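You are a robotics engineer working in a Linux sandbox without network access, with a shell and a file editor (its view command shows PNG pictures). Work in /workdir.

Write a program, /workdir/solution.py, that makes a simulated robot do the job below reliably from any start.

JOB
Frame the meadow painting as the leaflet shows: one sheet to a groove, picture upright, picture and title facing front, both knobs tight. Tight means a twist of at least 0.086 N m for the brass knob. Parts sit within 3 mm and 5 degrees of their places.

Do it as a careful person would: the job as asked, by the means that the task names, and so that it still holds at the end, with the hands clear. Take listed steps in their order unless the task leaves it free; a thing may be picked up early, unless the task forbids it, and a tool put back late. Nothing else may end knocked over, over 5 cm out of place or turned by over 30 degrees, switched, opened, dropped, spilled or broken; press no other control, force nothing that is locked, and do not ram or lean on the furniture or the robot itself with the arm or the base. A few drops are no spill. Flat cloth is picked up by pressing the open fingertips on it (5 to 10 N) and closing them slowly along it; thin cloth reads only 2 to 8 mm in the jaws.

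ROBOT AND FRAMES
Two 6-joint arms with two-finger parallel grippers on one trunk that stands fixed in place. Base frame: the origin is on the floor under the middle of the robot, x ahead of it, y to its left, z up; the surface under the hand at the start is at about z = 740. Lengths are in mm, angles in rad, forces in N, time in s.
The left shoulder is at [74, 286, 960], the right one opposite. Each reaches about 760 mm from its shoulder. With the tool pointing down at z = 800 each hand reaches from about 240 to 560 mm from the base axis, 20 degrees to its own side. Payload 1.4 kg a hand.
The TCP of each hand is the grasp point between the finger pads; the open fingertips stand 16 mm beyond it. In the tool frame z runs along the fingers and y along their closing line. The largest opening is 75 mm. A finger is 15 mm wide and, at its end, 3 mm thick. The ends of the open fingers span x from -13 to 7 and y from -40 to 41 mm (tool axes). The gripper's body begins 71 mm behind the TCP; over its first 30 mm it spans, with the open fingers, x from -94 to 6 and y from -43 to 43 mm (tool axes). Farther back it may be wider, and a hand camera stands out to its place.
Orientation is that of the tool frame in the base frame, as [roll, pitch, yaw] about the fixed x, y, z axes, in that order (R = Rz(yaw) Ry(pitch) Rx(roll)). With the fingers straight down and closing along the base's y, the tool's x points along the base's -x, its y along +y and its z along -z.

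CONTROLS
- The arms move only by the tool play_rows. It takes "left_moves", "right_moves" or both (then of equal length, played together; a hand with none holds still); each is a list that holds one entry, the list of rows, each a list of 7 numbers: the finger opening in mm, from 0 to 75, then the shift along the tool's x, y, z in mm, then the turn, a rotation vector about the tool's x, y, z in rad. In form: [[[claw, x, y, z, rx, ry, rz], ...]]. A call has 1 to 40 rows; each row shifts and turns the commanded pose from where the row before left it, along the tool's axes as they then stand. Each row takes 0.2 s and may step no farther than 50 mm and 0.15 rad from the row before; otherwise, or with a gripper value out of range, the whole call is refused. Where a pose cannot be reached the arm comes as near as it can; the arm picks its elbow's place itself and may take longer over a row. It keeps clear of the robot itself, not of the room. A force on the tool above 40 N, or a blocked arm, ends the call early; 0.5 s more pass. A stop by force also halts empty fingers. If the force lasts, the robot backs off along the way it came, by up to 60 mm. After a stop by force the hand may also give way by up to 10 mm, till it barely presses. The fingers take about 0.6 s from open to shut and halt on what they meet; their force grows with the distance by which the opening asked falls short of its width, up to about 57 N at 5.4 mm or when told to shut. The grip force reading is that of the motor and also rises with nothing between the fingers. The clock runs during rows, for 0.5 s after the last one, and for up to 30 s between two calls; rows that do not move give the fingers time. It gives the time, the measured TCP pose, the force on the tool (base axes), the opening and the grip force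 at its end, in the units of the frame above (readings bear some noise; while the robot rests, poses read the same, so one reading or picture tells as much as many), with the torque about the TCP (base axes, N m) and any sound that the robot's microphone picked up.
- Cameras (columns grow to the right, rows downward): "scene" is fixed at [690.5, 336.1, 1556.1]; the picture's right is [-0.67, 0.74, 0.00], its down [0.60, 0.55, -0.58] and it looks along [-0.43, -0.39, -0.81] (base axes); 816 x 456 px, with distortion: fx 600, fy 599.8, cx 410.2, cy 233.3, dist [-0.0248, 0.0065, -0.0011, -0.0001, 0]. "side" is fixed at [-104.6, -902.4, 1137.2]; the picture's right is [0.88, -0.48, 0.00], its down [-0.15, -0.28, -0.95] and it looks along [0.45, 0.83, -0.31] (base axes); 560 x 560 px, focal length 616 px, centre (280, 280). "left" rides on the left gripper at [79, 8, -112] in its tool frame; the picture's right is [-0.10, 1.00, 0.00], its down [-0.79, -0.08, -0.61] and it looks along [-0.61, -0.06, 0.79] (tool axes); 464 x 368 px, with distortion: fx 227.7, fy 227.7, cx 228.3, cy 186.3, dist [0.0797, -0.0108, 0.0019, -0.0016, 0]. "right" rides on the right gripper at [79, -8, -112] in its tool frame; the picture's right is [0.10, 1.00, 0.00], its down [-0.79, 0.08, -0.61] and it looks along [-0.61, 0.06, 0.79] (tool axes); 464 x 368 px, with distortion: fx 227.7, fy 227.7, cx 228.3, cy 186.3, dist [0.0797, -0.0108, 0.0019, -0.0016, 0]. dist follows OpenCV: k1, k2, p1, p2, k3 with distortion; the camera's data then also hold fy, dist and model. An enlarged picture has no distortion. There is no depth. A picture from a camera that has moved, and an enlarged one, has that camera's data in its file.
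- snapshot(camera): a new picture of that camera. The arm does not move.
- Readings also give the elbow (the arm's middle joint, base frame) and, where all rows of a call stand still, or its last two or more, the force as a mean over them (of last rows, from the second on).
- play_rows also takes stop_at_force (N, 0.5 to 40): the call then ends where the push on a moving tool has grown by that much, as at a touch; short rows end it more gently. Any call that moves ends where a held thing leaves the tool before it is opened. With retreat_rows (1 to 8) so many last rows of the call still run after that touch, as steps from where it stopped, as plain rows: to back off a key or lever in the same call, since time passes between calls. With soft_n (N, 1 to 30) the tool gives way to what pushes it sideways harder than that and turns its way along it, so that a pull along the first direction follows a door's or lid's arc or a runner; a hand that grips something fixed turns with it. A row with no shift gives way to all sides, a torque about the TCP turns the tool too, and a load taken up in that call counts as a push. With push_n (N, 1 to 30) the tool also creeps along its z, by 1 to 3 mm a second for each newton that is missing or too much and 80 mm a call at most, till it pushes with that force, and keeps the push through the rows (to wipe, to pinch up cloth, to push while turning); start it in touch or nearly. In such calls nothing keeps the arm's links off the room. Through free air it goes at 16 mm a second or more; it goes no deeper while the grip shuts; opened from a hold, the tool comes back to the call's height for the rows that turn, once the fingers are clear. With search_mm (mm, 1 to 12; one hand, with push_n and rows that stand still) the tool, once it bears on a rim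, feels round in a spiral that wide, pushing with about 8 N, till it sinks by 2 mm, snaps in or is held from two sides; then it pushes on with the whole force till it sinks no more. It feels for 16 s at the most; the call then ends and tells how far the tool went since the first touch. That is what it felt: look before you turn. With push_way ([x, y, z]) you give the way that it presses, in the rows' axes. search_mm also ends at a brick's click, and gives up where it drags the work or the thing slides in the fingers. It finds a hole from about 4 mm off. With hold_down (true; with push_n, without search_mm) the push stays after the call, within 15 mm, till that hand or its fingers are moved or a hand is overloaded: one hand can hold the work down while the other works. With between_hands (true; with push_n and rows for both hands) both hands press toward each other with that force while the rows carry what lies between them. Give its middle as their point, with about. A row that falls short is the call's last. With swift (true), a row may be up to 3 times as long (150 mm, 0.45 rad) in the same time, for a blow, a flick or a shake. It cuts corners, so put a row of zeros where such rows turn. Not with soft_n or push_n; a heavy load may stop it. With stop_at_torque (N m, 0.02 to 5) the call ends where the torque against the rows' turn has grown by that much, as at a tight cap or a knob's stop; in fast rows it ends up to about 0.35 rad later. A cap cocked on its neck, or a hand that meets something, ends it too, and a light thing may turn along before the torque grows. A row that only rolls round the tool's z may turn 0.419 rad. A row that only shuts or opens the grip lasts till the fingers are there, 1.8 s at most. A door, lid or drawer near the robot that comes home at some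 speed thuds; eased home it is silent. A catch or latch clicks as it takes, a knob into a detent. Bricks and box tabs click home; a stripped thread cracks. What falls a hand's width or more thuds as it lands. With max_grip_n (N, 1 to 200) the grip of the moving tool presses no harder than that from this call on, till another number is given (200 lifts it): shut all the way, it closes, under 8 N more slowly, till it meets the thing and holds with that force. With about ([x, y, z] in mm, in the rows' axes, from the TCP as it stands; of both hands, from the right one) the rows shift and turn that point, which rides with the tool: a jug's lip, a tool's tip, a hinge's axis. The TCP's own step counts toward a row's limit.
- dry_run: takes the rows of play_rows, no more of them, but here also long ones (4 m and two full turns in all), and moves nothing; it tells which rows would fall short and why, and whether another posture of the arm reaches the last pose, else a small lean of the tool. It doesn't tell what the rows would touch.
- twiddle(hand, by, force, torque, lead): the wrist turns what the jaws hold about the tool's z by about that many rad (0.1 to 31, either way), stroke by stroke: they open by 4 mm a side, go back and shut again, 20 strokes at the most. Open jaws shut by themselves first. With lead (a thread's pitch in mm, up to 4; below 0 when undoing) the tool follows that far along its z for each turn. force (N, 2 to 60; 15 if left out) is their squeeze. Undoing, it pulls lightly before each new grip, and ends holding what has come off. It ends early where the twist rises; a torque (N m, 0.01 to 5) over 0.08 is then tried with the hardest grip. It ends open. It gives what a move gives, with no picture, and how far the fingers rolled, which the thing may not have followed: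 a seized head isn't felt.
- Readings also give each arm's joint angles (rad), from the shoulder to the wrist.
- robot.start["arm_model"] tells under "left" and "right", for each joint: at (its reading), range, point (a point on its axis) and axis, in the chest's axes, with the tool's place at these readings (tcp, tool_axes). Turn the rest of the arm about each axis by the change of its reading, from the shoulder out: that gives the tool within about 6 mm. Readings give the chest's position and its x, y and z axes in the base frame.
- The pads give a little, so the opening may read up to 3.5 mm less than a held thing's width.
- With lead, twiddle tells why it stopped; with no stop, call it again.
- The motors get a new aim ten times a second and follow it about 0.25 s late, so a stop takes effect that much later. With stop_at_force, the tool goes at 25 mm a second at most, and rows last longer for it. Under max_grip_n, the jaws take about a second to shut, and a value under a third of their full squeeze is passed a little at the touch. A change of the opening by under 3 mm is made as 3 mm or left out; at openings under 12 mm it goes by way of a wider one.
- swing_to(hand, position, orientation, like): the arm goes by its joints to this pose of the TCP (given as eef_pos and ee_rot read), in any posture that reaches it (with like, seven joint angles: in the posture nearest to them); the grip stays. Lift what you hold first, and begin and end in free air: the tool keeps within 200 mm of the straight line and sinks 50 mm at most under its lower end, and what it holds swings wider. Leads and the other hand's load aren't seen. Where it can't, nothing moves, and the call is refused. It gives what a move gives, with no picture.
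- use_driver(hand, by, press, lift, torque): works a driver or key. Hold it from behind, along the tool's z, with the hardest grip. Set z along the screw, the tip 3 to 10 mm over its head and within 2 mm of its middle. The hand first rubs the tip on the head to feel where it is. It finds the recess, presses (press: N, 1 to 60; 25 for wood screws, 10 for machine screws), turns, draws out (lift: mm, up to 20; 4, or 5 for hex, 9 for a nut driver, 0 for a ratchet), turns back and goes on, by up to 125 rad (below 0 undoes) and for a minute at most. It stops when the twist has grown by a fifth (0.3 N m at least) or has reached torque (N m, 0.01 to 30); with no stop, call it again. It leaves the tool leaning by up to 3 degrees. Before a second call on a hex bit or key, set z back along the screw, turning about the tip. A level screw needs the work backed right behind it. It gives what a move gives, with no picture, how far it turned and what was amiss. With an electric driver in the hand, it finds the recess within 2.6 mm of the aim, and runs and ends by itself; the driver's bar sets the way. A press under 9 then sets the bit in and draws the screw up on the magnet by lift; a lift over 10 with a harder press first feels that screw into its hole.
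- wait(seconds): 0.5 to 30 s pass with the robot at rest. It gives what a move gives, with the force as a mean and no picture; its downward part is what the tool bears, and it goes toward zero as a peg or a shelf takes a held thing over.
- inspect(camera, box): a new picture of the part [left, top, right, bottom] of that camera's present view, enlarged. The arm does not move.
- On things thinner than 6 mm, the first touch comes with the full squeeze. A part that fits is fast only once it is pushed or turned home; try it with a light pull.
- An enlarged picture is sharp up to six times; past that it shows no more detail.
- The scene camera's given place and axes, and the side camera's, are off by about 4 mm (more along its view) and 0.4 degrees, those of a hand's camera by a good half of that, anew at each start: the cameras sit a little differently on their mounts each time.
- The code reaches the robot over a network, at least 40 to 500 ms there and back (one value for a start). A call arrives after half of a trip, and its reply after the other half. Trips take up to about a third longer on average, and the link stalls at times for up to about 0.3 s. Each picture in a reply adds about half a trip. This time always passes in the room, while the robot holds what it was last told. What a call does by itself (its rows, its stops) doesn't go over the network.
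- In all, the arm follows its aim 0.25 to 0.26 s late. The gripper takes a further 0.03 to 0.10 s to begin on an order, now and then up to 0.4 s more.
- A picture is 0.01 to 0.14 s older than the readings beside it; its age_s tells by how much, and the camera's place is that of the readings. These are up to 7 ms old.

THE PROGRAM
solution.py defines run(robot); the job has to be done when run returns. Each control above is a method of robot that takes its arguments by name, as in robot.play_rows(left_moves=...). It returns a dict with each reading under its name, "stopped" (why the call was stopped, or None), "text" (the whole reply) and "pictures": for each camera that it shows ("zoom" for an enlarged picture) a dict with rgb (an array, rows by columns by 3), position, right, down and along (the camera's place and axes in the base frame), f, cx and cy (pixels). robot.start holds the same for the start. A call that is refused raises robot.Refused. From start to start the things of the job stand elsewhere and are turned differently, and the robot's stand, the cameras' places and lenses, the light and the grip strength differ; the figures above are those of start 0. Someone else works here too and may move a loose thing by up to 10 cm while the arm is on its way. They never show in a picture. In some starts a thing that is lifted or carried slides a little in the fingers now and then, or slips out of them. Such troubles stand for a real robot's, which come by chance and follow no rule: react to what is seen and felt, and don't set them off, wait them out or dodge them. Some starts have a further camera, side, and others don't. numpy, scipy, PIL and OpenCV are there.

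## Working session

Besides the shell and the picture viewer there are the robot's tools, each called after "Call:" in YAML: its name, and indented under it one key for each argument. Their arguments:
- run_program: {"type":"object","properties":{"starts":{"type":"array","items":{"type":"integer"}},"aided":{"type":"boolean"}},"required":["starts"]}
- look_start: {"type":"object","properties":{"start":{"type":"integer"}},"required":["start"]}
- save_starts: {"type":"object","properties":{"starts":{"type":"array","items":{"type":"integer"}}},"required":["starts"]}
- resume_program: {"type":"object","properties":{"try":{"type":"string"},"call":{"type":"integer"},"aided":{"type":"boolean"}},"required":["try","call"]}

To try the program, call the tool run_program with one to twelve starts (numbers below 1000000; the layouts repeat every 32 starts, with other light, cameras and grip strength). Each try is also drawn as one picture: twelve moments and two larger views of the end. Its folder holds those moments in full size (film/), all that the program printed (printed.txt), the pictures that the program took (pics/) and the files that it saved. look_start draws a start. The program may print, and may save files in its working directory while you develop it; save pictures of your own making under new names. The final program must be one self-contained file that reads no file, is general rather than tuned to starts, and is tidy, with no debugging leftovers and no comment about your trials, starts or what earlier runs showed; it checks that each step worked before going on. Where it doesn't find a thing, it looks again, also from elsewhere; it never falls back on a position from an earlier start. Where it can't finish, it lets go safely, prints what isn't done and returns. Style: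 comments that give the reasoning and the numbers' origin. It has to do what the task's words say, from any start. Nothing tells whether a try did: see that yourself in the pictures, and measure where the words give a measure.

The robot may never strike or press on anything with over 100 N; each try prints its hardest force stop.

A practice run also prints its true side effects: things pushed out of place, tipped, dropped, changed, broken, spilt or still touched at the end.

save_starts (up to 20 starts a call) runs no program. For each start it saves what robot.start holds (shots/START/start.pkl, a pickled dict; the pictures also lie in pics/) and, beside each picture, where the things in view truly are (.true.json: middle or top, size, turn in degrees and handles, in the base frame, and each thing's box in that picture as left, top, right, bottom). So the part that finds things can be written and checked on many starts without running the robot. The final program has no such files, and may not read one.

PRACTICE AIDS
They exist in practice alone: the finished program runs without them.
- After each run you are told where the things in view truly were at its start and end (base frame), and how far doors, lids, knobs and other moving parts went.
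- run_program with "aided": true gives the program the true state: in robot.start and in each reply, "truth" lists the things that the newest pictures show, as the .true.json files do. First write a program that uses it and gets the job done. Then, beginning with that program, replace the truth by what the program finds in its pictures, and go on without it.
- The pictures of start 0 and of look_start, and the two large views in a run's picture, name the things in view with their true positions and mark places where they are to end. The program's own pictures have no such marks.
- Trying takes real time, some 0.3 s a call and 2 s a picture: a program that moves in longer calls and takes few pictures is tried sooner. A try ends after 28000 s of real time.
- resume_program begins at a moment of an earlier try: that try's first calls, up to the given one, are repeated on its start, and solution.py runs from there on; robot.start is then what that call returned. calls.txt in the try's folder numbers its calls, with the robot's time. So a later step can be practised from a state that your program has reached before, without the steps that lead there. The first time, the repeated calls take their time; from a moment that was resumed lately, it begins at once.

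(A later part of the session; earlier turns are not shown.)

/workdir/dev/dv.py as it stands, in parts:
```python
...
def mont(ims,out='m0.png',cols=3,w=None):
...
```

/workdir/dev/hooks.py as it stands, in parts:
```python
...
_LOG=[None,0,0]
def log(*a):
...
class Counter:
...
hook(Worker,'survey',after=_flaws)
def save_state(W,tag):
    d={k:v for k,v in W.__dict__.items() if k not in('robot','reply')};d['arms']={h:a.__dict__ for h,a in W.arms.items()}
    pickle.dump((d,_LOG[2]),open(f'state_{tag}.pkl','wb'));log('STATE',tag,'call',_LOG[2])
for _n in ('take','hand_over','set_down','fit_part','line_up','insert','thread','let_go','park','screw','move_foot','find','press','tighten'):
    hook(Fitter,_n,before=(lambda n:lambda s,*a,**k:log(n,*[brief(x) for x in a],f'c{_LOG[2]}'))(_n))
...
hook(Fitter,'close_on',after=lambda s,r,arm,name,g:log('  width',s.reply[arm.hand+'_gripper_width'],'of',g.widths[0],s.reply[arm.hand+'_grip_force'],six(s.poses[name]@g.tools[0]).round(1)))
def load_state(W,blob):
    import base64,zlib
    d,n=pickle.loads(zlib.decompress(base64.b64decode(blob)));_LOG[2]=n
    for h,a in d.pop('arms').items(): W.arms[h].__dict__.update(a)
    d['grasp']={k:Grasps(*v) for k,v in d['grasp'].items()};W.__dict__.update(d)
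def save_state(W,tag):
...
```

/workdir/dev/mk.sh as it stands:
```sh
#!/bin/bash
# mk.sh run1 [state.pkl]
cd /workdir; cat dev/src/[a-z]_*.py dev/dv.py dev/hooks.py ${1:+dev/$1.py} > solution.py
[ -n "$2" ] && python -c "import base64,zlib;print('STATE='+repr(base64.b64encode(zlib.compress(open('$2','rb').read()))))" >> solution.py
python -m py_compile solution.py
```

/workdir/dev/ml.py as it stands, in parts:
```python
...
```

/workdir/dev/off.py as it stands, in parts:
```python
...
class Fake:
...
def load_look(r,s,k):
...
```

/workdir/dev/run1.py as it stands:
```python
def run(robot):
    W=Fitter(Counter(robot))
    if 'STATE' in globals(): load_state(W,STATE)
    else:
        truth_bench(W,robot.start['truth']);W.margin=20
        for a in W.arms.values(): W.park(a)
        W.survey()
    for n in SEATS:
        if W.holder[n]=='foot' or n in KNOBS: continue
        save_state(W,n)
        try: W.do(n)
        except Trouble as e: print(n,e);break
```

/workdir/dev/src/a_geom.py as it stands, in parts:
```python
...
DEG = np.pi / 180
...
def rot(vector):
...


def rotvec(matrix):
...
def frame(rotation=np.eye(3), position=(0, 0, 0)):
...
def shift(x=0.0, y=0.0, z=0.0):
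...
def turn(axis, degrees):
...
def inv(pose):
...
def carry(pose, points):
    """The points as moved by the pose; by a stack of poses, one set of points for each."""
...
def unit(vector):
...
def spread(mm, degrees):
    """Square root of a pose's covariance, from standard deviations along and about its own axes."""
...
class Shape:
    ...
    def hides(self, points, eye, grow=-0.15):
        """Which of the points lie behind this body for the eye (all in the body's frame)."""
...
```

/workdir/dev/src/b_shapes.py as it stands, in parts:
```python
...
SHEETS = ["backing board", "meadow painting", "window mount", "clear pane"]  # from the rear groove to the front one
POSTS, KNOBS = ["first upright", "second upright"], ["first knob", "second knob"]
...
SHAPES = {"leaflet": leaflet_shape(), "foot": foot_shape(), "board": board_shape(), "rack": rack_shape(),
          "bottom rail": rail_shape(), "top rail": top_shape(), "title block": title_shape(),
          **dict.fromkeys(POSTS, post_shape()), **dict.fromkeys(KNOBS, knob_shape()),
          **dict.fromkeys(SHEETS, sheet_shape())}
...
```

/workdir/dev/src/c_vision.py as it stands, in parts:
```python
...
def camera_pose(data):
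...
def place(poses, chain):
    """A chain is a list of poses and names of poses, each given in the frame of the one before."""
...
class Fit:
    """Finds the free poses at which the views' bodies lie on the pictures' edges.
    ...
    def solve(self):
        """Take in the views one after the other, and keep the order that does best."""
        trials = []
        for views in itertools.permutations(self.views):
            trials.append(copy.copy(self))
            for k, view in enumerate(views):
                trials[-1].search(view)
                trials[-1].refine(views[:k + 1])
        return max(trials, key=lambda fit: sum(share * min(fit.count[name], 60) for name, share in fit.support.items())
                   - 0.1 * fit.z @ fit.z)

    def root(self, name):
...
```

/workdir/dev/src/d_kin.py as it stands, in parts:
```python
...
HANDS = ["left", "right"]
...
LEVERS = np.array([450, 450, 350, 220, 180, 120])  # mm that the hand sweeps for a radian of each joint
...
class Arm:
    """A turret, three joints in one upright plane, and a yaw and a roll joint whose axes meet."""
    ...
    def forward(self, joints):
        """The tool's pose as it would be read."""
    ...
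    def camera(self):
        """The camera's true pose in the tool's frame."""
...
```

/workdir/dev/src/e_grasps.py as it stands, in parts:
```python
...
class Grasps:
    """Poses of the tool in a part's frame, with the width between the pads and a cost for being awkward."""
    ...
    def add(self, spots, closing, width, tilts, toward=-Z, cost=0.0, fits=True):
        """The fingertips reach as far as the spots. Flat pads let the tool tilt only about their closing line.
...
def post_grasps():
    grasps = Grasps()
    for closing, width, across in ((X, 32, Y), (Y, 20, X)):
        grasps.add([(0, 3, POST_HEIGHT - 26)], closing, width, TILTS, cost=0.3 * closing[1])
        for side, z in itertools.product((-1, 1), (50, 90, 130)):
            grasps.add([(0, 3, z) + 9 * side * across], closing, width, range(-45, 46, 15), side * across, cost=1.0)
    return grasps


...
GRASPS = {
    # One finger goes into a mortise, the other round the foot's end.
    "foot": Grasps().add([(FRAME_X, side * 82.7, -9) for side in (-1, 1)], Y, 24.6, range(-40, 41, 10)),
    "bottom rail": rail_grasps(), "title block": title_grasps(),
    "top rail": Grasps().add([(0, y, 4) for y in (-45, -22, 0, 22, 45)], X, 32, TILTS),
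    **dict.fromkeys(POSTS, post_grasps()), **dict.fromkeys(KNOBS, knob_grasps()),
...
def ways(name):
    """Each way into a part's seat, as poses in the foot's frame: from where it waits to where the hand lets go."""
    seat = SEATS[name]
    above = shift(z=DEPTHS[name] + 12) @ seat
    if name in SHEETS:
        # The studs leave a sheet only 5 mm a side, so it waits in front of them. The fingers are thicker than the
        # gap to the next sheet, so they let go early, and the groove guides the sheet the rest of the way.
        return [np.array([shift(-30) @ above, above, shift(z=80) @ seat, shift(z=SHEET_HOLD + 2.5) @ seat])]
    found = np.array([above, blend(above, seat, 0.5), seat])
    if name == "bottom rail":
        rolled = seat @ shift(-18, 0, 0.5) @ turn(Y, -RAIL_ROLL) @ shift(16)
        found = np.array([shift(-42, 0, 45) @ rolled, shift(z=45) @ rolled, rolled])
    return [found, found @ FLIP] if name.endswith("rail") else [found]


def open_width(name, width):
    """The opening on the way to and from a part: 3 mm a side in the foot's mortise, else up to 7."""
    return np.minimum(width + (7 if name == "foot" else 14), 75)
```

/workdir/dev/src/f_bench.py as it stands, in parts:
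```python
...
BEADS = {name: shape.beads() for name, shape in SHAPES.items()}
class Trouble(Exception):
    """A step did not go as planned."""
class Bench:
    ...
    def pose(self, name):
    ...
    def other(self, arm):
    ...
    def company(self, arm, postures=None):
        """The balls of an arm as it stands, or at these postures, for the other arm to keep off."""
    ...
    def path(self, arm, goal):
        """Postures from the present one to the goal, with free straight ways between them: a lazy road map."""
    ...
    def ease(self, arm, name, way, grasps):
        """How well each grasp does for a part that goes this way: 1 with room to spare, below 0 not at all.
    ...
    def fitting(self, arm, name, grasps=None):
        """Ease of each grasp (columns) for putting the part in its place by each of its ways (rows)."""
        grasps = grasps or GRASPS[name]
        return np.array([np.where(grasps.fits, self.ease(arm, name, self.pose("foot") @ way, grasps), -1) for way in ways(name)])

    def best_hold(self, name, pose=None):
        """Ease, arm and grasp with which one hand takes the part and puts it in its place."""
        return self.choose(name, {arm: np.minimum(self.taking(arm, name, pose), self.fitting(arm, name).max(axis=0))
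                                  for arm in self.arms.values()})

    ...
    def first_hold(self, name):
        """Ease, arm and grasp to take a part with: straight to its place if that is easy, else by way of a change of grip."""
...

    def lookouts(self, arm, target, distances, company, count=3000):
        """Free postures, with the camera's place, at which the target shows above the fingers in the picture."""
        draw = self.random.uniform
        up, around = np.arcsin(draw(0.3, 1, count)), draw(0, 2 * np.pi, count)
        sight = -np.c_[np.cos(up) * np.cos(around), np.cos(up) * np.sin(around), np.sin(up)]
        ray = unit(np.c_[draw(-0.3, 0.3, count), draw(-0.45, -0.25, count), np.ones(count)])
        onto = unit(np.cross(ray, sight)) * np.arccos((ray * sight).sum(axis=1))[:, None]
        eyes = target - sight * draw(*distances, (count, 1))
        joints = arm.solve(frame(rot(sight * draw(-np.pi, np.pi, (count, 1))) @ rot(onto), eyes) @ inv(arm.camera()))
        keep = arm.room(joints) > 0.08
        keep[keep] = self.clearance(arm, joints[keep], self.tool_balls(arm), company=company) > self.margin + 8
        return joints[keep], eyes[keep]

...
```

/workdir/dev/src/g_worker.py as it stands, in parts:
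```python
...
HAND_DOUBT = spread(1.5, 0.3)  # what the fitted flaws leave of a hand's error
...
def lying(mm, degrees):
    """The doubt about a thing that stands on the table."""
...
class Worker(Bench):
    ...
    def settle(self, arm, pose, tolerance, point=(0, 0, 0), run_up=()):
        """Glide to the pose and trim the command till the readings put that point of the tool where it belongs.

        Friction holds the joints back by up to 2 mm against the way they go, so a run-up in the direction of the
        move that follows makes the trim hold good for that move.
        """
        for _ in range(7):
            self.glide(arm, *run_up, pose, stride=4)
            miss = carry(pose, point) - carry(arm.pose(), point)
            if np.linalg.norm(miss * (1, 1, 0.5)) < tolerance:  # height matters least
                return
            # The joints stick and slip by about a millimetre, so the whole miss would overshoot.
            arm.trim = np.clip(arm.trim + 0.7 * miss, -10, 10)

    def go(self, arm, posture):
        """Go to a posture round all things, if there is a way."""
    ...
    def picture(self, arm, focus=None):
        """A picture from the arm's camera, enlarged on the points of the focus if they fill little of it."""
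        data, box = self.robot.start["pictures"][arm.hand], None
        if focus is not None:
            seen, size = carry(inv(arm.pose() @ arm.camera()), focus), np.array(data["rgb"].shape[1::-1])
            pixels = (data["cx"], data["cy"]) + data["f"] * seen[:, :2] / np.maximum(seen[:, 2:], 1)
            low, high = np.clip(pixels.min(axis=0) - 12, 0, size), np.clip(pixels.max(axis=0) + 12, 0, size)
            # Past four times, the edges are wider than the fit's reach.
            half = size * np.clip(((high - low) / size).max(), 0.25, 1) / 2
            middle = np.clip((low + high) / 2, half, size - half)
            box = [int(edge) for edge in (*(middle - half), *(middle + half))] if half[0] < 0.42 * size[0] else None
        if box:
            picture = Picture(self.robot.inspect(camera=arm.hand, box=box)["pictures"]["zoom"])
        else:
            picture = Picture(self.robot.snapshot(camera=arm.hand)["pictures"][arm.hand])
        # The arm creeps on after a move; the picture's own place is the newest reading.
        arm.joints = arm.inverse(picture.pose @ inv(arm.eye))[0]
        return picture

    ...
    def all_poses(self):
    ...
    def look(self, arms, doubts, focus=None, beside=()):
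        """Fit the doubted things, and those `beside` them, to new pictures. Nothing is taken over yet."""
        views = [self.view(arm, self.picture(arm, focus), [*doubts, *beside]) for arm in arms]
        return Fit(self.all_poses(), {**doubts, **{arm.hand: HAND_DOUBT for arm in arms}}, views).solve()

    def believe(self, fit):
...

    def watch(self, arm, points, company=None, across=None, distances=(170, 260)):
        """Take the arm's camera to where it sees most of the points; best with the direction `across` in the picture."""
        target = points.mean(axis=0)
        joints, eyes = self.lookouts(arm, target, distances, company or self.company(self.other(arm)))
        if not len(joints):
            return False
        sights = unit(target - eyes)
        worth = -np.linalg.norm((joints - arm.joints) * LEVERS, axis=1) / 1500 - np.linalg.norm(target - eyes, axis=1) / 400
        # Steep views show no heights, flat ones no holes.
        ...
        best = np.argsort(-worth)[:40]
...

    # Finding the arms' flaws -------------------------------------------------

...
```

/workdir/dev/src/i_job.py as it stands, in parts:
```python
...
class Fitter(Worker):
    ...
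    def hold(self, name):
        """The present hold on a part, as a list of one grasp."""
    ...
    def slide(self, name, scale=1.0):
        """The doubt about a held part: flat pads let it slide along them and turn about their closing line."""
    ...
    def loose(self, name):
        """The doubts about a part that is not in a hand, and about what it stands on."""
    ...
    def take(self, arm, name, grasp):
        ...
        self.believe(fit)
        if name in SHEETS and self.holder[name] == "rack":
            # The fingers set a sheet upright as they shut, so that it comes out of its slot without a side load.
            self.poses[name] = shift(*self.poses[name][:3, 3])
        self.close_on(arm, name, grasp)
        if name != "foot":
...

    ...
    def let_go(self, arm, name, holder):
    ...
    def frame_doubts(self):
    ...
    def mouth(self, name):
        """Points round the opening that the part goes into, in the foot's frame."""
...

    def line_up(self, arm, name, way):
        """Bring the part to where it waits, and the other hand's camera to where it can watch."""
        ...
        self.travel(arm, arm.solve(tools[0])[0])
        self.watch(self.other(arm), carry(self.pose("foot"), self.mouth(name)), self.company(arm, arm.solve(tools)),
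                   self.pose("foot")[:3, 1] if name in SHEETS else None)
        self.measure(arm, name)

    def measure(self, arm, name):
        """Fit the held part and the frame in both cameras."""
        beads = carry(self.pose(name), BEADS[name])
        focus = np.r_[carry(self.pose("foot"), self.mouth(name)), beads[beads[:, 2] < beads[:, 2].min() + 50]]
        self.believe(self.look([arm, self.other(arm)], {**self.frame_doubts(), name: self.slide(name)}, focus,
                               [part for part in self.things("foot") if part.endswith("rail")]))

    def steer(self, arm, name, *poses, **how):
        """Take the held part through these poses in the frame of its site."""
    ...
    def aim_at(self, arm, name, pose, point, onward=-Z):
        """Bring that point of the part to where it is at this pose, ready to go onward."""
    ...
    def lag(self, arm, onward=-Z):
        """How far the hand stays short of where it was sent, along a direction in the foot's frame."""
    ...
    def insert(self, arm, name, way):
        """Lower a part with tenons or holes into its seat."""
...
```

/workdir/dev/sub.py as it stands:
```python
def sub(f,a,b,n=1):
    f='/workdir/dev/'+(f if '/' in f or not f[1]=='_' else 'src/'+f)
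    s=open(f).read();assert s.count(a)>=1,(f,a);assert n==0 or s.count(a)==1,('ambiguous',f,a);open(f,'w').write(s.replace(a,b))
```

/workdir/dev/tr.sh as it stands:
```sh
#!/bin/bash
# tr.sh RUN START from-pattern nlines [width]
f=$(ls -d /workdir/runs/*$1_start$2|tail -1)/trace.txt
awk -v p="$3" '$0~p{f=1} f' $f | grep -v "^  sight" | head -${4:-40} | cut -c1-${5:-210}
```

```bash
cd /workdir && python - <<'E'
import sys;sys.path.insert(0,'/workdir/dev')
from sub import sub
s=open('dev/src/g_worker.py').read()
a=s.index('    def watch(');b=s.index('    # Finding the arms')
s=s[:a]+'''    def watch(self, arm, points, company=None, across=None, anew=False):
        """Take the arm's camera to where it sees most of the points, best with the direction `across` in the picture.

        With `anew`, a view that differs from the present one is preferred.
        """
        target = points.mean(axis=0)
        joints, cameras = self.lookouts(arm, target, (170, 400), company or self.company(self.other(arm)))
        if not len(joints):
            return False
        sights, far = unit(target - cameras[:, :3, 3]), np.linalg.norm(target - cameras[:, :3, 3], axis=1)
        # Steep views show no heights, flat ones no holes.
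        worth = -np.linalg.norm((joints - arm.joints) * LEVERS, axis=1) / 4000 - far / 400 - np.abs(sights[:, 2] + 0.65)
        worth -= 0 if across is None else np.abs(sights @ across)
        worth += anew * np.minimum(np.linalg.norm(sights - unit(target - (arm.pose() @ arm.camera())[:3, 3]), axis=1), 0.5) * 2
        best, poses = np.argsort(-worth)[:80], self.all_poses()
        screens = self.screens(arm)
        for k in best:
            poses[arm.hand] = cameras[k] @ inv(arm.camera())
            seen = carry(inv(cameras[k]), points)
            hidden = (np.abs(seen[:, :2]) > (0.9, 0.72) * seen[:, 2:]).any(axis=1)  # the picture's rim
            for shape, chain in screens:
                to_body = inv(place(poses, chain))
                hidden |= shape.hides(carry(to_body, points), carry(to_body, cameras[k, :3, 3]))
            worth[k] -= 3 * hidden.mean()
        return any(self.go(arm, joints[k]) for k in best[np.argsort(-worth[best])][:5])

'''+s[b:]
open('dev/src/g_worker.py','w').write(s)
sub('f_bench.py','''        joints = arm.solve(frame(rot(sight * draw(-np.pi, np.pi, (count, 1))) @ rot(onto), eyes) @ inv(arm.camera()))
''','''        cameras = frame(rot(sight * draw(-np.pi, np.pi, (count, 1))) @ rot(onto), eyes)
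        joints = arm.solve(cameras @ inv(arm.camera()))
''')
sub('f_bench.py','return joints[keep], eyes[keep]','return joints[keep], cameras[keep]')
sub('f_bench.py','company, count=3000):','company, count=5000):')
sub('f_bench.py',"Free postures, with the camera's place,","Free postures, with the camera's pose,")
sub('g_worker.py','''        return Fit(self.all_poses(), {**doubts, **{arm.hand: HAND_DOUBT for arm in arms}}, views).solve()
''','''        hands = {arm.hand: HAND_DOUBT for arm in arms}
        near, wide = (Fit(self.all_poses(), {**{name: scale * doubt for name, doubt in doubts.items()}, **hands}, views).solve()
                      for scale in (1, 3))
        # Things slip and get pushed, so they are also sought farther off; that needs clearly better evidence.
        return wide if wide.score() > near.score() + 3 else near
''')
sub('c_vision.py','''        return max(trials, key=lambda fit: sum(share * min(fit.count[name], 60) for name, share in fit.support.items())
                   - 0.1 * fit.z @ fit.z)
''','''        return max(trials, key=Fit.score)

    def score(self):
        """Each body earns up to 60 for the share of its edges that were found."""
        return sum(share * min(self.count[name], 60) for name, share in self.support.items()) - 0.1 * self.z @ self.z
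''')
sub('g_worker.py','''            # The joints stick and slip''','''            if np.linalg.norm(miss + arm.trim) > 13:
                raise Trouble(f"something is in the way of the {arm.hand} hand")
            # The joints stick and slip''')
sub('e_grasps.py','shift(-18, 0, 0.5)','shift(-17.2, 0, 0.5)')
s=open('dev/src/e_grasps.py').read()
s=s[:s.index('def open_width(')]+'''def open_width(name, width):
    """The opening on the way to and from a part: 3 mm a side in the foot's mortise, else up to 7.

    A sheet may lean either way in the rack, by 5 mm at its top.
    """
    return np.minimum(width + (7 if name == "foot" else 30 if name in SHEETS else 14), 75)
'''
open('dev/src/e_grasps.py','w').write(s)
sub('i_job.py','''        if name in SHEETS:
            return {holder: lying(2, 0.6), name: spread((0.4, 2.5, 0.2), (0.2, 1.5, 0.3))}
''','''        if name in SHEETS:
            # The fingers set a sheet upright as they shut, so its lean does not matter.
            return {holder: lying(2, 0.6)}
''')
sub('i_job.py','''        if name in SHEETS and self.holder[name] == "rack":
            # The fingers set a sheet upright as they shut, so that it comes out of its slot without a side load.
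            self.poses[name] = shift(*self.poses[name][:3, 3])
''','')
sub('i_job.py','''        self.watch(self.other(arm), carry(self.pose("foot"), self.mouth(name)), self.company(arm, arm.solve(tools)),
                   self.pose("foot")[:3, 1] if name in SHEETS else None)
        self.measure(arm, name)

    def measure(self, arm, name):
        """Fit the held part and the frame in both cameras."""
        beads = carry(self.pose(name), BEADS[name])
        focus = np.r_[carry(self.pose("foot"), self.mouth(name)), beads[beads[:, 2] < beads[:, 2].min() + 50]]
        self.believe(self.look([arm, self.other(arm)], {**self.frame_doubts(), name: self.slide(name)}, focus,
''','''        focus = self.focus(name)
        # The two cameras should look from different sides; a sheet has to be seen by its face.
        across = self.pose("foot")[:3, 1] if name in SHEETS else unit(focus.mean(axis=0) - (arm.pose() @ arm.camera())[:3, 3])
        self.watch(self.other(arm), focus, self.company(arm, arm.solve(tools)), across, anew)
        self.measure(arm, name)

    def focus(self, name):
        """Points on the opening and on the held part's lower end."""
        beads = carry(self.pose(name), BEADS[name])
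        beads = beads[beads[:, 2] < beads[:, 2].min() + 60]
        return np.r_[carry(self.pose("foot"), self.mouth(name)), beads[::len(beads) // 24 + 1]]

    def measure(self, arm, name):
        """Fit the held part and the frame in both cameras."""
        self.believe(self.look([arm, self.other(arm)], {**self.frame_doubts(), name: self.slide(name)}, self.focus(name),
''')
sub('i_job.py','def line_up(self, arm, name, way):','def line_up(self, arm, name, way, anew=False):')
E
dev/mk.sh run1 runs/012_start1/state_379.pkl; sed -n 378,381p runs/012_start1/calls.txt
```

```text
378 816.3 s inspect
379 816.8 s inspect
380 820.5 s play_rows
381 825.5 s play_rows
```

Call:
resume_program:
  try: "012_start1"
  call: 379
  aided: true

```text
start 1: the program crashed; ended at 817 s after 0 calls; force stops 0; side effects: none; picture: runs/013_start1/film.png
truly, at the start (base frame, mm): frame foot middle [458.0, -36.0, 751.0], turned -96.0 degrees; frame upright middle [498.0, -205.0, 845.0], turned -90.0 degrees; frame upright middle [498.0, -275.0, 845.0], turned -90.0 degrees; bottom rail middle [282.0, -385.0, 755.0], turned 98.0 degrees; top rail middle [378.0, -338.0, 771.0], turned -90.0 degrees; title block middle [287.0, -208.0, 752.0], turned -102.0 degrees; clear pane middle [381.0, 292.0, 823.0], turned -83.0 degrees; window mount middle [395.0, 152.0, 823.0], turned -83.0 degrees; meadow painting middle [482.0, 305.0, 823.0], turned -83.0 degrees; backing board middle [500.0, 166.0, 823.0], turned -83.0 degrees; brass knob middle [374.0, -188.0, 772.0], turned -90.0 degrees; brass knob middle [374.0, -233.0, 772.0], turned -90.0 degrees; sheet rack middle [438.0, 228.0, 755.0], turned -83.0 degrees; frame parts board middle [436.0, -293.0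, 750.0], turned -90.0 degrees; frame leaflet middle [691.0, -11.0, 873.0], turned -90.0 degrees
truly, at the end (base frame, mm): frame foot middle [458.0, -36.0, 751.0], turned -96.0 degrees; frame upright middle [465.0, -98.0, 846.0], turned -97.0 degrees; frame upright middle [479.0, 23.0, 846.0], turned 84.0 degrees; bottom rail middle [472.0, -38.0, 767.0], turned -96.0 degrees; top rail middle [472.0, -37.0, 929.0], turned 84.0 degrees; title block middle [287.0, -208.0, 752.0], turned -102.0 degrees; clear pane middle [463.0, -36.0, 850.0], turned -97.0 degrees; window mount middle [469.0, -37.0, 850.0], turned -96.0 degrees; meadow painting middle [475.0, -38.0, 850.0], turned -96.0 degrees; backing board middle [482.0, -39.0, 850.0], turned -97.0 degrees; brass knob middle [374.0, -188.0, 772.0], turned -90.0 degrees; brass knob middle [374.0, -233.0, 772.0], turned -90.0 degrees; frame leaflet middle [691.0, -11.0, 873.0], turned -90.0 degrees; sheet rack middle [437.0, 228.0, 755.0], turned -83.0 degrees; frame parts board middle [436.0, -293.0, 750.0], turned -90.0 degrees
Traceback (most recent call last):
  File "solution.py", line 1758, in run
    W=Fitter(Counter(robot))
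  File "solution.py", line 1370, in __init__
    super().__init__(robot)
    ~~~~~~~~~~~~~~~~^^^^^^^
  File "solution.py", line 1124, in __init__
    super().__init__(robot.start)
    ~~~~~~~~~~~~~~~~^^^^^^^^^^^^^
  File "solution.py", line 852, in __init__
    self.arms = {hand: Arm(start, hand) for hand in HANDS}
                       ~~~^^^^^^^^^^^^^
  File "solution.py", line 625, in __init__
    self.eye = inv(self.aim) @ camera_pose(start["pictures"][hand])
                                           ~~~~~~~~~~~~~~~~~^^^^^^
KeyError: 'left'
```

```bash
cd /workdir && python - <<'E'
import sys;sys.path.insert(0,'/workdir/dev')
from sub import sub
sub('d_kin.py','''        self.eye = inv(self.aim) @ camera_pose(start["pictures"][hand])
''','''        data = start["pictures"][hand]
        self.eye = inv(self.aim) @ camera_pose(data)
        self.lens = data["f"], np.array([data["cx"], data["cy"]]), np.array(data["rgb"].shape[1::-1])
''')
sub('g_worker.py','''        data, box = self.robot.start["pictures"][arm.hand], None
        if focus is not None:
            seen, size = carry(inv(arm.pose() @ arm.camera()), focus), np.array(data["rgb"].shape[1::-1])
            pixels = (data["cx"], data["cy"]) + data["f"] * seen[:, :2] / np.maximum(seen[:, 2:], 1)
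''','''        (f, middle, size), box = arm.lens, None
        if focus is not None:
            seen = carry(inv(arm.pose() @ arm.camera()), focus)
            pixels = middle + f * seen[:, :2] / np.maximum(seen[:, 2:], 1)
''')
s=open('dev/hooks.py').read()
a=s.index('def load_state');b=s.index('def save_state',a)
s=s[:a]+'''def load_state(robot,blob):
    import base64,zlib
    d,n=pickle.loads(zlib.decompress(base64.b64decode(blob)));_LOG[2]=n
    W=Fitter.__new__(Fitter);W.robot,W.reply=robot,robot.start;W.arms={}
    for h,a in d.pop('arms').items():
        W.arms[h]=Arm.__new__(Arm);W.arms[h].__dict__.update({'lens':(227.7,np.array([228.3,186.3]),np.array([464,368])),**a})
    d['grasp']={k:Grasps(*v) for k,v in d['grasp'].items()};W.__dict__.update(d);return W
'''+s[b:]
a=s.index('def save_state');b=s.index('for _n in')
s=s[:a]+s[b:]
open('dev/hooks.py','w').write(s)
sub('run1.py','''    W=Fitter(Counter(robot))
    if 'STATE' in globals(): load_state(W,STATE)
    else:
''','''    if 'STATE' in globals(): W=load_state(Counter(robot),STATE)
    else:
        W=Fitter(Counter(robot))
''')
E
dev/mk.sh run1 runs/012_start1/state_379.pkl
```

```text
(no output)
```

Call:
resume_program:
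  try: "012_start1"
  call: 379
  aided: true

```text
start 1: the program ran to its end; ended at 975 s after 80 calls; force stops 0; side effects: frame title is still touched; picture: runs/014_start1/film.png
truly, at the start (base frame, mm): frame foot middle [458.0, -36.0, 751.0], turned -96.0 degrees; frame upright middle [498.0, -205.0, 845.0], turned -90.0 degrees; frame upright middle [498.0, -275.0, 845.0], turned -90.0 degrees; bottom rail middle [282.0, -385.0, 755.0], turned 98.0 degrees; top rail middle [378.0, -338.0, 771.0], turned -90.0 degrees; title block middle [287.0, -208.0, 752.0], turned -102.0 degrees; clear pane middle [381.0, 292.0, 823.0], turned -83.0 degrees; window mount middle [395.0, 152.0, 823.0], turned -83.0 degrees; meadow painting middle [482.0, 305.0, 823.0], turned -83.0 degrees; backing board middle [500.0, 166.0, 823.0], turned -83.0 degrees; brass knob middle [374.0, -188.0, 772.0], turned -90.0 degrees; brass knob middle [374.0, -233.0, 772.0], turned -90.0 degrees; sheet rack middle [438.0, 228.0, 755.0], turned -83.0 degrees; frame parts board middle [436.0, -293.0, 750.0], turned -90.0 degrees; frame leaflet middle [691.0, -11.0, 873.0], turned -90.0 degrees
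truly, at the end (base frame, mm): frame foot middle [459.0, -36.0, 751.0], turned -96.0 degrees; frame upright middle [466.0, -98.0, 846.0], turned -97.0 degrees; frame upright middle [480.0, 23.0, 846.0], turned 84.0 degrees; bottom rail middle [473.0, -38.0, 767.0], turned -96.0 degrees; top rail middle [472.0, -37.0, 929.0], turned 84.0 degrees; title block middle [427.0, -36.0, 780.0], turned -96.0 degrees; clear pane middle [463.0, -36.0, 850.0], turned -97.0 degrees; window mount middle [470.0, -37.0, 850.0], turned -96.0 degrees; meadow painting middle [476.0, -38.0, 850.0], turned -96.0 degrees; backing board middle [482.0, -39.0, 850.0], turned -97.0 degrees; brass knob middle [374.0, -188.0, 772.0], turned -90.0 degrees; brass knob middle [374.0, -233.0, 772.0], turned -90.0 degrees; sheet rack middle [437.0, 228.0, 755.0], turned -83.0 degrees; frame parts board middle [436.0, -293.0, 750.0], turned -90.0 degrees; frame leaflet middle [691.0, -11.0, 873.0], turned -90.0 degrees
title block the title block did not go in
```

```bash
cd /workdir; dev/tr.sh 014 1 "^line_up" 60 200 | grep -E "at |lag|!!"; cat > dev/t15.py <<'E'
exec(open('/workdir/dev/off.py').read())
D=pickle.load(open(sys.argv[1]+'/jd.pkl','rb'));W=Fitter(Fake(1))
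for h in HANDS:
    arm=W.arms[h];T=[];Q=[]
    for hh,qa,q,F,M in D:
        if hh!=h: continue
        J=np.array([(lambda a,b:np.r_[(b[:3,3]-a[:3,3])/1000,rotvec(b[:3,:3]@a[:3,:3].T)]/1e-4)(arm.forward(q),arm.forward(q+1e-4*e)) for e in np.eye(6)])
        T.append(-J@np.r_[F,M]);Q.append(qa-q)
    T,Q=np.array(T),np.array(Q)
    if len(T)<10: continue
    for j in range(6):
        c=np.polyfit(Q[:,j],T[:,j],1);print(h,j,len(T),'Kp %.1f off %.2f res %.3f  dq sd %.2f max %.2f deg'%(*c,np.std(T[:,j]-np.polyval(c,Q[:,j])),Q[:,j].std()/DEG,np.abs(Q[:,j]).max()/DEG))
E
python dev/t15.py runs/014_start1
```

```text
    at title block [-4.6  1.9 21.4 -0.1 -1.7  0.3]
    at title block [ 0.  -0.2 13.3 -0.1 -0.4  0.3]
  lag 6.97 [-0.5  0.7  7. ] [-6.4, -4.5, 7.3]
    at title block [-3.6  0.7  8.1 -0.5  0.8  0.4]
    at title block [-0.2 -0.3 12.2 -0.   0.3  0.5]
  lag 9.13 [1.2 0.2 9.1] [-3.6, -2.0, 5.7]
    at title block [ 4.8  0.8  7.9 -0.4 -1.8  0.3]
    at title block [-0.3  0.2 14.4 -0.4  0.9 -0.2]
  lag 9.49 [2.8 1.7 9.5] [-4.3, -3.1, 6.4]
    at title block [ 3.   1.6  9.6  0.1 -0.5  0.1]
    at title block [ 0.5 -1.2 13.5 -0.2  1.5  0.1]
  lag 10.37 [ 1.3  1.2 10.4] [-3.2, -1.8, 7.1]
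    at title block [ 0.8  2.2  9.  -0.3 -3.1  0.5]
  !! insert the title block did not go in
  !! fit_part the title block did not go in
right 0 38 Kp -5.3 off -0.09 res 0.211  dq sd 0.19 max 0.68 deg
right 1 38 Kp 17.1 off -0.17 res 0.541  dq sd 0.39 max 1.75 deg
right 2 38 Kp 58.2 off 0.42 res 0.749  dq sd 0.33 max 1.77 deg
right 3 38 Kp -29.2 off -0.30 res 0.629  dq sd 0.29 max 0.87 deg
right 4 38 Kp 25.4 off 0.04 res 0.106  dq sd 0.22 max 0.83 deg
right 5 38 Kp 4.1 off 0.00 res 0.072  dq sd 0.11 max 0.35 deg
```

```bash
cd /workdir && cat >> dev/t15.py <<'E'
for k in np.argsort(-np.abs(Q).sum(1))[:9]:
    hh,qa,q,F,M=[d for d in D if d[0]==h][k];print((Q[k]/DEG).round(2),T[k].round(2),F,M)
E
python dev/t15.py runs/014_start1 | tail -9; python dev/ml.py 1100 014:1:6 014:1:8
```

```text
[-0.68  1.75 -0.57 -0.87 -0.83  0.29] [ 0.    1.55 -1.23 -1.23 -0.54  0.3 ] [-6.4, -4.5, 7.3] [-0.19, 0.11, -0.08]
[-0.31  1.33 -1.77  0.55 -0.27  0.11] [ 0.05  0.15 -0.33 -0.46 -0.01 -0.05] [-1.2, -1.3, 1.1] [0.01, -0.02, -0.04]
[-0.23  1.41 -1.53  0.34 -0.21  0.13] [-0.11 -0.88 -1.92 -1.61  0.05 -0.06] [-4.8, -4.7, 0.9] [0.03, -0.02, -0.01]
[-0.23  1.12 -1.41  0.28 -0.18  0.19] [ 0.36 -0.04 -0.58 -0.64 -0.12  0.  ] [-1.1, -2.3, 1.0] [0.0, 0.01, -0.02]
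[-0.32  1.05 -1.13  0.12 -0.17  0.16] [-0.02 -0.27 -0.68 -0.58 -0.01  0.04] [-1.7, -1.9, 0.4] [0.04, -0.03, 0.05]
[-0.1   0.98 -1.07  0.25 -0.16  0.2 ] [-0.08 -1.53 -2.93 -2.34 -0.01 -0.04] [-6.8, -7.0, 0.6] [-0.01, -0.04, 0.02]
[-0.52  0.64 -0.93  0.2  -0.2  -0.12] [-0.04 -0.06 -0.4  -0.23 -0.01  0.05] [-1.1, -0.8, 0.3] [0.02, -0.02, 0.03]
[-0.17  0.99 -0.63 -0.54  0.1   0.17] [-0.04 -0.14 -0.51 -0.26  0.02  0.01] [-1.0, -1.0, 0.3] [-0.02, 0.0, 0.02]
[ 0.05  1.01 -0.38 -0.59  0.29  0.27] [-0.04  0.1  -0.28 -0.29  0.09  0.03] [-1.1, -0.3, 1.2] [0.06, -0.01, 0.01]
```

View /workdir/m0.png

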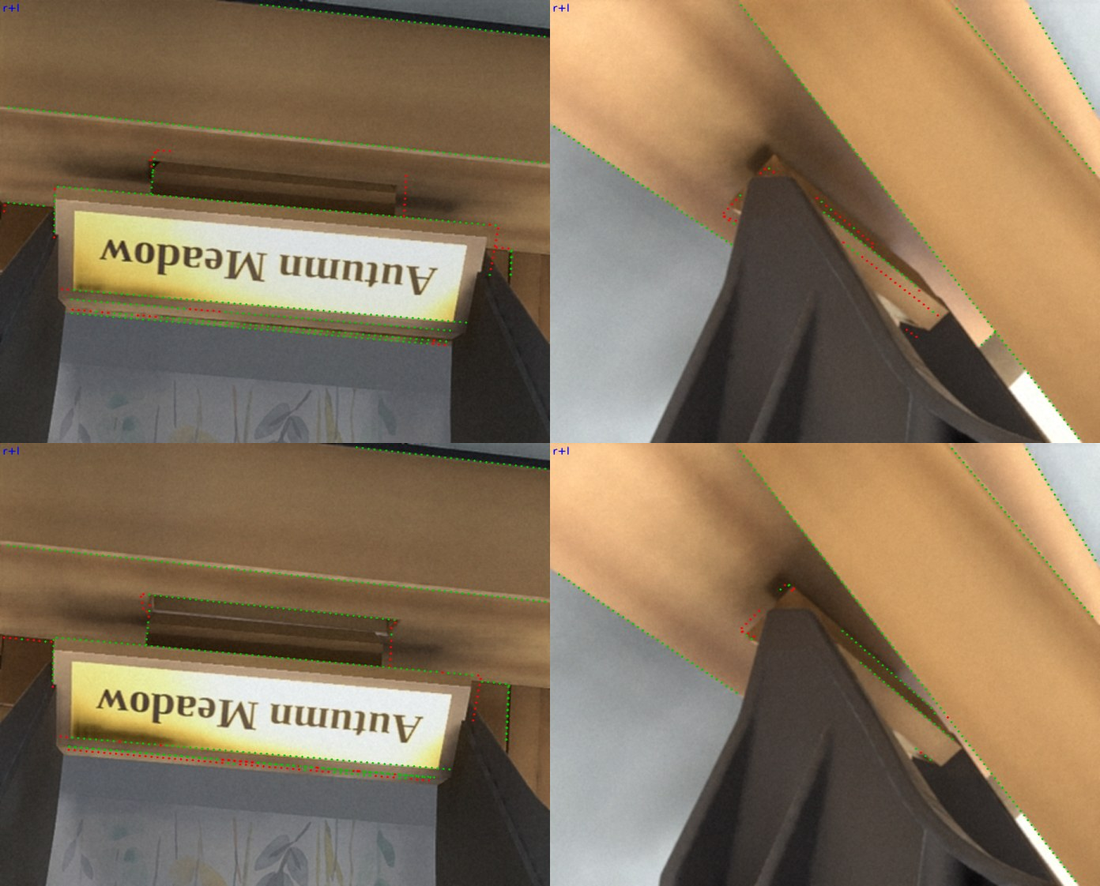

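```bash
cd /workdir && awk '/^take|^hand_over|^fit_part|^set_down/{printf "\n%s %s:",$1,$2} /settle/{s=$0;sub(/.*trim/,"",s);gsub(/ +/," ",s);sub(/c[0-9]+/,"",s);last=s;printf "%s",s}' runs/012_start1/trace.txt | cut -c1-90 | grep -E "right" ; python - <<'E'
exec(open('/workdir/dev/off.py').read())
ims=[]
for k in (1,2,3,4):
    W,arms,d,f,b=load_look('014',1,k);p=W.pics['right'];P=p.pixels(carry(inv(arms[0].pose()@arms[0].camera())@W.pose('title block'),SHAPES['title block'].corners));c=P.mean(0).astype(int);h=int(np.ptp(P,axis=0).max()*0.62)
    ims.append(cv2.resize(np.pad(p.rgb,((200,200),(200,200),(0,0)))[200+c[1]-h*2//3:200+c[1]+h*2//3,200+c[0]-h:200+c[0]+h],(660,440),interpolation=cv2.INTER_CUBIC))
mont(ims,cols=2)
E
```

```text
take right: [-0.3 -0.5 -1.9]  [-0.3 -1.4 -2.4] 
fit_part right: [ 2. -0.6 1.9]  [2.6 0.1 3. ] 
take right: [ 1. 0.2 -1.5]  [ 1.2 0.9 -1.5] 
hand_over right: [0. 0. 0.]  [-0.9 0. -1.3] 
take right: [-0.7 -1. 0.4]  [-0.2 -0.4 -0.1] 
fit_part right: [ 3.7 -0.4 2.8]  [ 4.2 -0.2 4.3]  [ 1.2 -1. 1.5] 
fit_part right: [ 4.2 -2.2 4.9]  [ 3.1 -1.7 5.9]  [ 4.1 -1. 6.7]  [ 3.3 -1. 5.6] 
fit_part right: [1.9 0.6 3.6]  [ 1.9 -0.7 3.6] 
take right: [ 0.7 -0.4 -2.3]  [ 1.9 1.5 -1.4] 
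fit_part right: [2. 0.9 2.8]  [2.6 0.9 0.6] 
take right: [ 1.7 -0.1 -2.6]  [2.2 0.3 2.7] 
fit_part right: [2.4 1.6 0.3]  [2.8 0.8 0.4] 
take right: [ 0.1 -1. -3.7]  [ 0.1 -1. -3.7] 
fit_part right: [3.4 2. 0.7]  [3.8 2. 1.2] 
take right: [ 1.8 0. -2.5]  [ 1.8 0. -2.5] 
set_down right: [ 3.5 1.5 -3.1] 
take right: [ 4.7 0.9 -2.3]  [ 4.7 0.9 -2.3] 
fit_part right: [ 3.8 -1.1 -3.3]  [ 3.8 -1.1 -3.3]  [ 4.6 -0.9 -3.4]  [ 4.6 -0.9 -3.4]  [ 
```

View /workdir/m0.png

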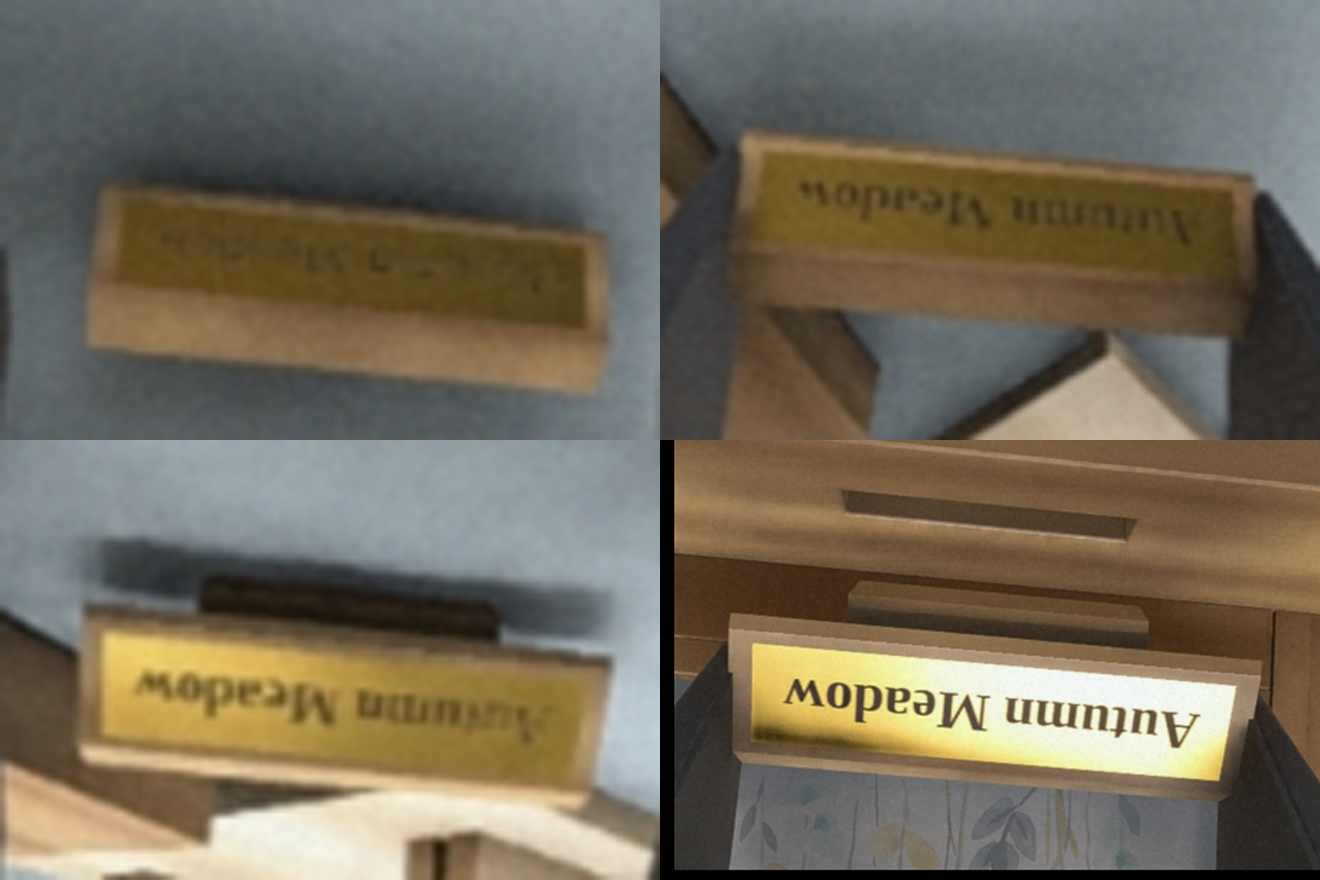

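```bash
cd /workdir && python - <<'E'
import sys;sys.path.insert(0,'/workdir/dev')
from sub import sub
sub('f_bench.py','''        grasps = grasps or GRASPS[name]
        return np.array([''','''        grasps = grasps or GRASPS[name]
        if name in KNOBS:
            # A knob is round, so only the tool's tilt counts. A stroke of 180 degrees is ample.
            _, firsts, kinds = np.unique(grasps.tools[:, 2, :3].round(2) + 0.0, axis=0, return_index=True, return_inverse=True)
            return np.array([[(self.stroke(arm, name, grasps[k])[1] - 50) / 190 for k in firsts]])[:, kinds.ravel()]
        return np.array([''')
sub('f_bench.py','''    def best_hold(''','''    def stroke(self, arm, name, grasp):
        """The longest clockwise turn of a knob on its stud with this hold: the heading at its start, and its length."""
        headings = np.arange(360, 0, -10)
        turned = Grasps(frame(rot(headings[:, None] * DEG * Z)) @ grasp.tools, *np.tile([grasp.widths, [0], [1]], 36))
        way = self.pose("foot") @ ways(name)[0]
        free, joints = self.ease(arm, name, way, turned) > 0, arm.solve(way[-1] @ turned.tools)
        linked = free & np.roll(free, -1) & (np.abs(joints - np.roll(joints, -1, axis=0)).max(axis=1) < 0.5)
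        runs = [np.argmin(np.r_[np.roll(linked, -k), False]) for k in range(36)]
        return headings[np.argmax(runs)], 10 * max(runs)

    def best_hold(''')
sub('e_grasps.py','''    grasps = Grasps()
    for angle in range(0, 180, 15):
        grasps.add([(0, 0, 2)], rot(Z * angle * DEG) @ X, 18, range(-30, 31, 10))''','''    grasps = Grasps()
    for angle in range(0, 180, 20):
        grasps.add([(0, 0, 2)], rot(Z * angle * DEG) @ X, 18, range(-40, 41, 10))''')
E
cat > dev/run2.py <<'E'
def run(robot):
    W=load_state(Counter(robot),STATE);R=W.arms['right'];t='title block'
    for k in range(7):
        pts=carry(W.pose(t),BEADS[t]);T=W.pose(t)[:3,:3]
        j,c=W.lookouts(R,pts.mean(0),(150,230),W.company(W.other(R)));S=unit(c[:,:3,3]-pts.mean(0))@T
        want=unit(np.array([(0,-1,.5),(0,1,.5),(-1,-1,.8),(1,-1,.8),(1,0,.6),(-1,1,.6),(0,0,1)][k],float))
        if any(W.go(R,j[i]) for i in np.argsort(-S@want)[:4]): W.believe(W.look([R],W.loose(t),pts))
    n=KNOBS[0];ease,arm,g=W.first_hold(n);log('plan',ease,arm.hand,[ (a.hand,W.stroke(a,n,g)) for a in W.arms.values()])
    W.take(arm,n,g);h,L=W.stroke(arm,n,W.hold(n));log('stroke',h,L)
    W.poses[n]=W.poses[n]@turn(Z,-h)
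    way=ways(n)[0];W.line_up(arm,n,way);seat=way[-1]
    for k in range(2):
        W.aim_at(arm,n,shift(z=11)@seat,(0,0,0));W.measure(arm,n)
    save_state(W,'knob')
    W.aim_at(arm,n,shift(z=11)@seat,(0,0,0))
    W.steer(arm,n,shift(z=2)@seat,stride=2);W.lag(arm);W.measure(arm,n)
    for a in range(30,L+1,30):
        W.steer(arm,n,*[shift(z=2)@seat@turn(Z,-b) for b in range(a-20,a+1,10)]);log('turn',a,W.reply[arm.hand+'_contact_force'],W.reply[arm.hand+'_ft_torque'],W.reply['text'][-150:] if 'sound' in W.reply['text'] else '');W.lag(arm)
    W.measure(arm,n);W.let_go(arm,n,'foot')
    W.look([arm,W.other(arm)],{**W.frame_doubts(),n:spread(2,(2,2,0))},carry(W.pose(n),BEADS[n]*2),['top rail'])
    print(W.reply['text'])
E
dev/mk.sh run2 runs/012_start1/state_379.pkl
```

```text
(no output)
```

Call:
resume_program:
  try: "012_start1"
  call: 379
  aided: true

```text
start 1: the program ran to its end; ended at 949 s after 63 calls; force stops 0; side effects: none; picture: runs/015_start1/film.png
truly, at the start (base frame, mm): frame foot middle [458.0, -36.0, 751.0], turned -96.0 degrees; frame upright middle [498.0, -205.0, 845.0], turned -90.0 degrees; frame upright middle [498.0, -275.0, 845.0], turned -90.0 degrees; bottom rail middle [282.0, -385.0, 755.0], turned 98.0 degrees; top rail middle [378.0, -338.0, 771.0], turned -90.0 degrees; title block middle [287.0, -208.0, 752.0], turned -102.0 degrees; clear pane middle [381.0, 292.0, 823.0], turned -83.0 degrees; window mount middle [395.0, 152.0, 823.0], turned -83.0 degrees; meadow painting middle [482.0, 305.0, 823.0], turned -83.0 degrees; backing board middle [500.0, 166.0, 823.0], turned -83.0 degrees; brass knob middle [374.0, -188.0, 772.0], turned -90.0 degrees; brass knob middle [374.0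, -233.0, 772.0], turned -90.0 degrees; sheet rack middle [438.0, 228.0, 755.0], turned -83.0 degrees; frame parts board middle [436.0, -293.0, 750.0], turned -90.0 degrees; frame leaflet middle [691.0, -11.0, 873.0], turned -90.0 degrees
truly, at the end (base frame, mm): frame foot middle [458.0, -36.0, 751.0], turned -96.0 degrees; frame upright middle [465.0, -99.0, 846.0], turned -98.0 degrees; frame upright middle [479.0, 23.0, 846.0], turned 84.0 degrees; bottom rail middle [472.0, -38.0, 767.0], turned -96.0 degrees; top rail middle [472.0, -37.0, 929.0], turned 84.0 degrees; title block middle [287.0, -208.0, 752.0], turned -102.0 degrees; clear pane middle [463.0, -36.0, 850.0], turned -97.0 degrees; window mount middle [469.0, -37.0, 850.0], turned -96.0 degrees; meadow painting middle [476.0, -38.0, 850.0], turned -96.0 degrees; backing board middle [481.0, -39.0, 850.0], turned -97.0 degrees; brass knob middle [465.0, -101.0, 954.0], turned 154.0 degrees; brass knob middle [374.0, -233.0, 772.0], turned -90.0 degrees; frame leaflet middle [691.0, -11.0, 873.0], turned -90.0 degrees; frame parts board middle [436.0, -293.0, 750.0], turned -90.0 degrees; sheet rack middle [437.0, 228.0, 755.0], turned -83.0 degrees
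time_s: 947.8
left_eef_pos: [494.5, -23.7, 1018.2]
left_ee_rot: [-2.52, -0.857, -2.222]
left_contact_force: [-1.0, 0.9, -0.8]
left_ft_torque: [0.01, 0.01, 0.01]
left_gripper_width: 16.2
left_grip_force: 0.1
left_joint angles: [0.353, 0.623, 0.0, 1.349, 0.557, 0.71, 1.852]
left_elbow: [223.0, 239.9, 1174.0]
right_eef_pos: [448.1, -91.5, 981.6]
right_ee_rot: [-3.117, 0.468, 2.726]
right_contact_force: [2.7, 1.4, 1.2]
right_ft_torque: [0.02, 0.04, 0.08]
right_gripper_width: 31.6
right_grip_force: 0.0
right_joint angles: [0.565, 0.534, 0.0, 1.141, 1.213, 1.969, 0.935]
right_elbow: [190.1, -216.9, 1187.0]
right joints allow a turn about the tool's z of: [1.047, -0.698]
chest position: [-0.0, 0.1, 960.0]
chest axes: [[1.0, 0.0, 0.0], [0.0, 1.0, 0.0], [0.0, 0.0, 1.0]]
```

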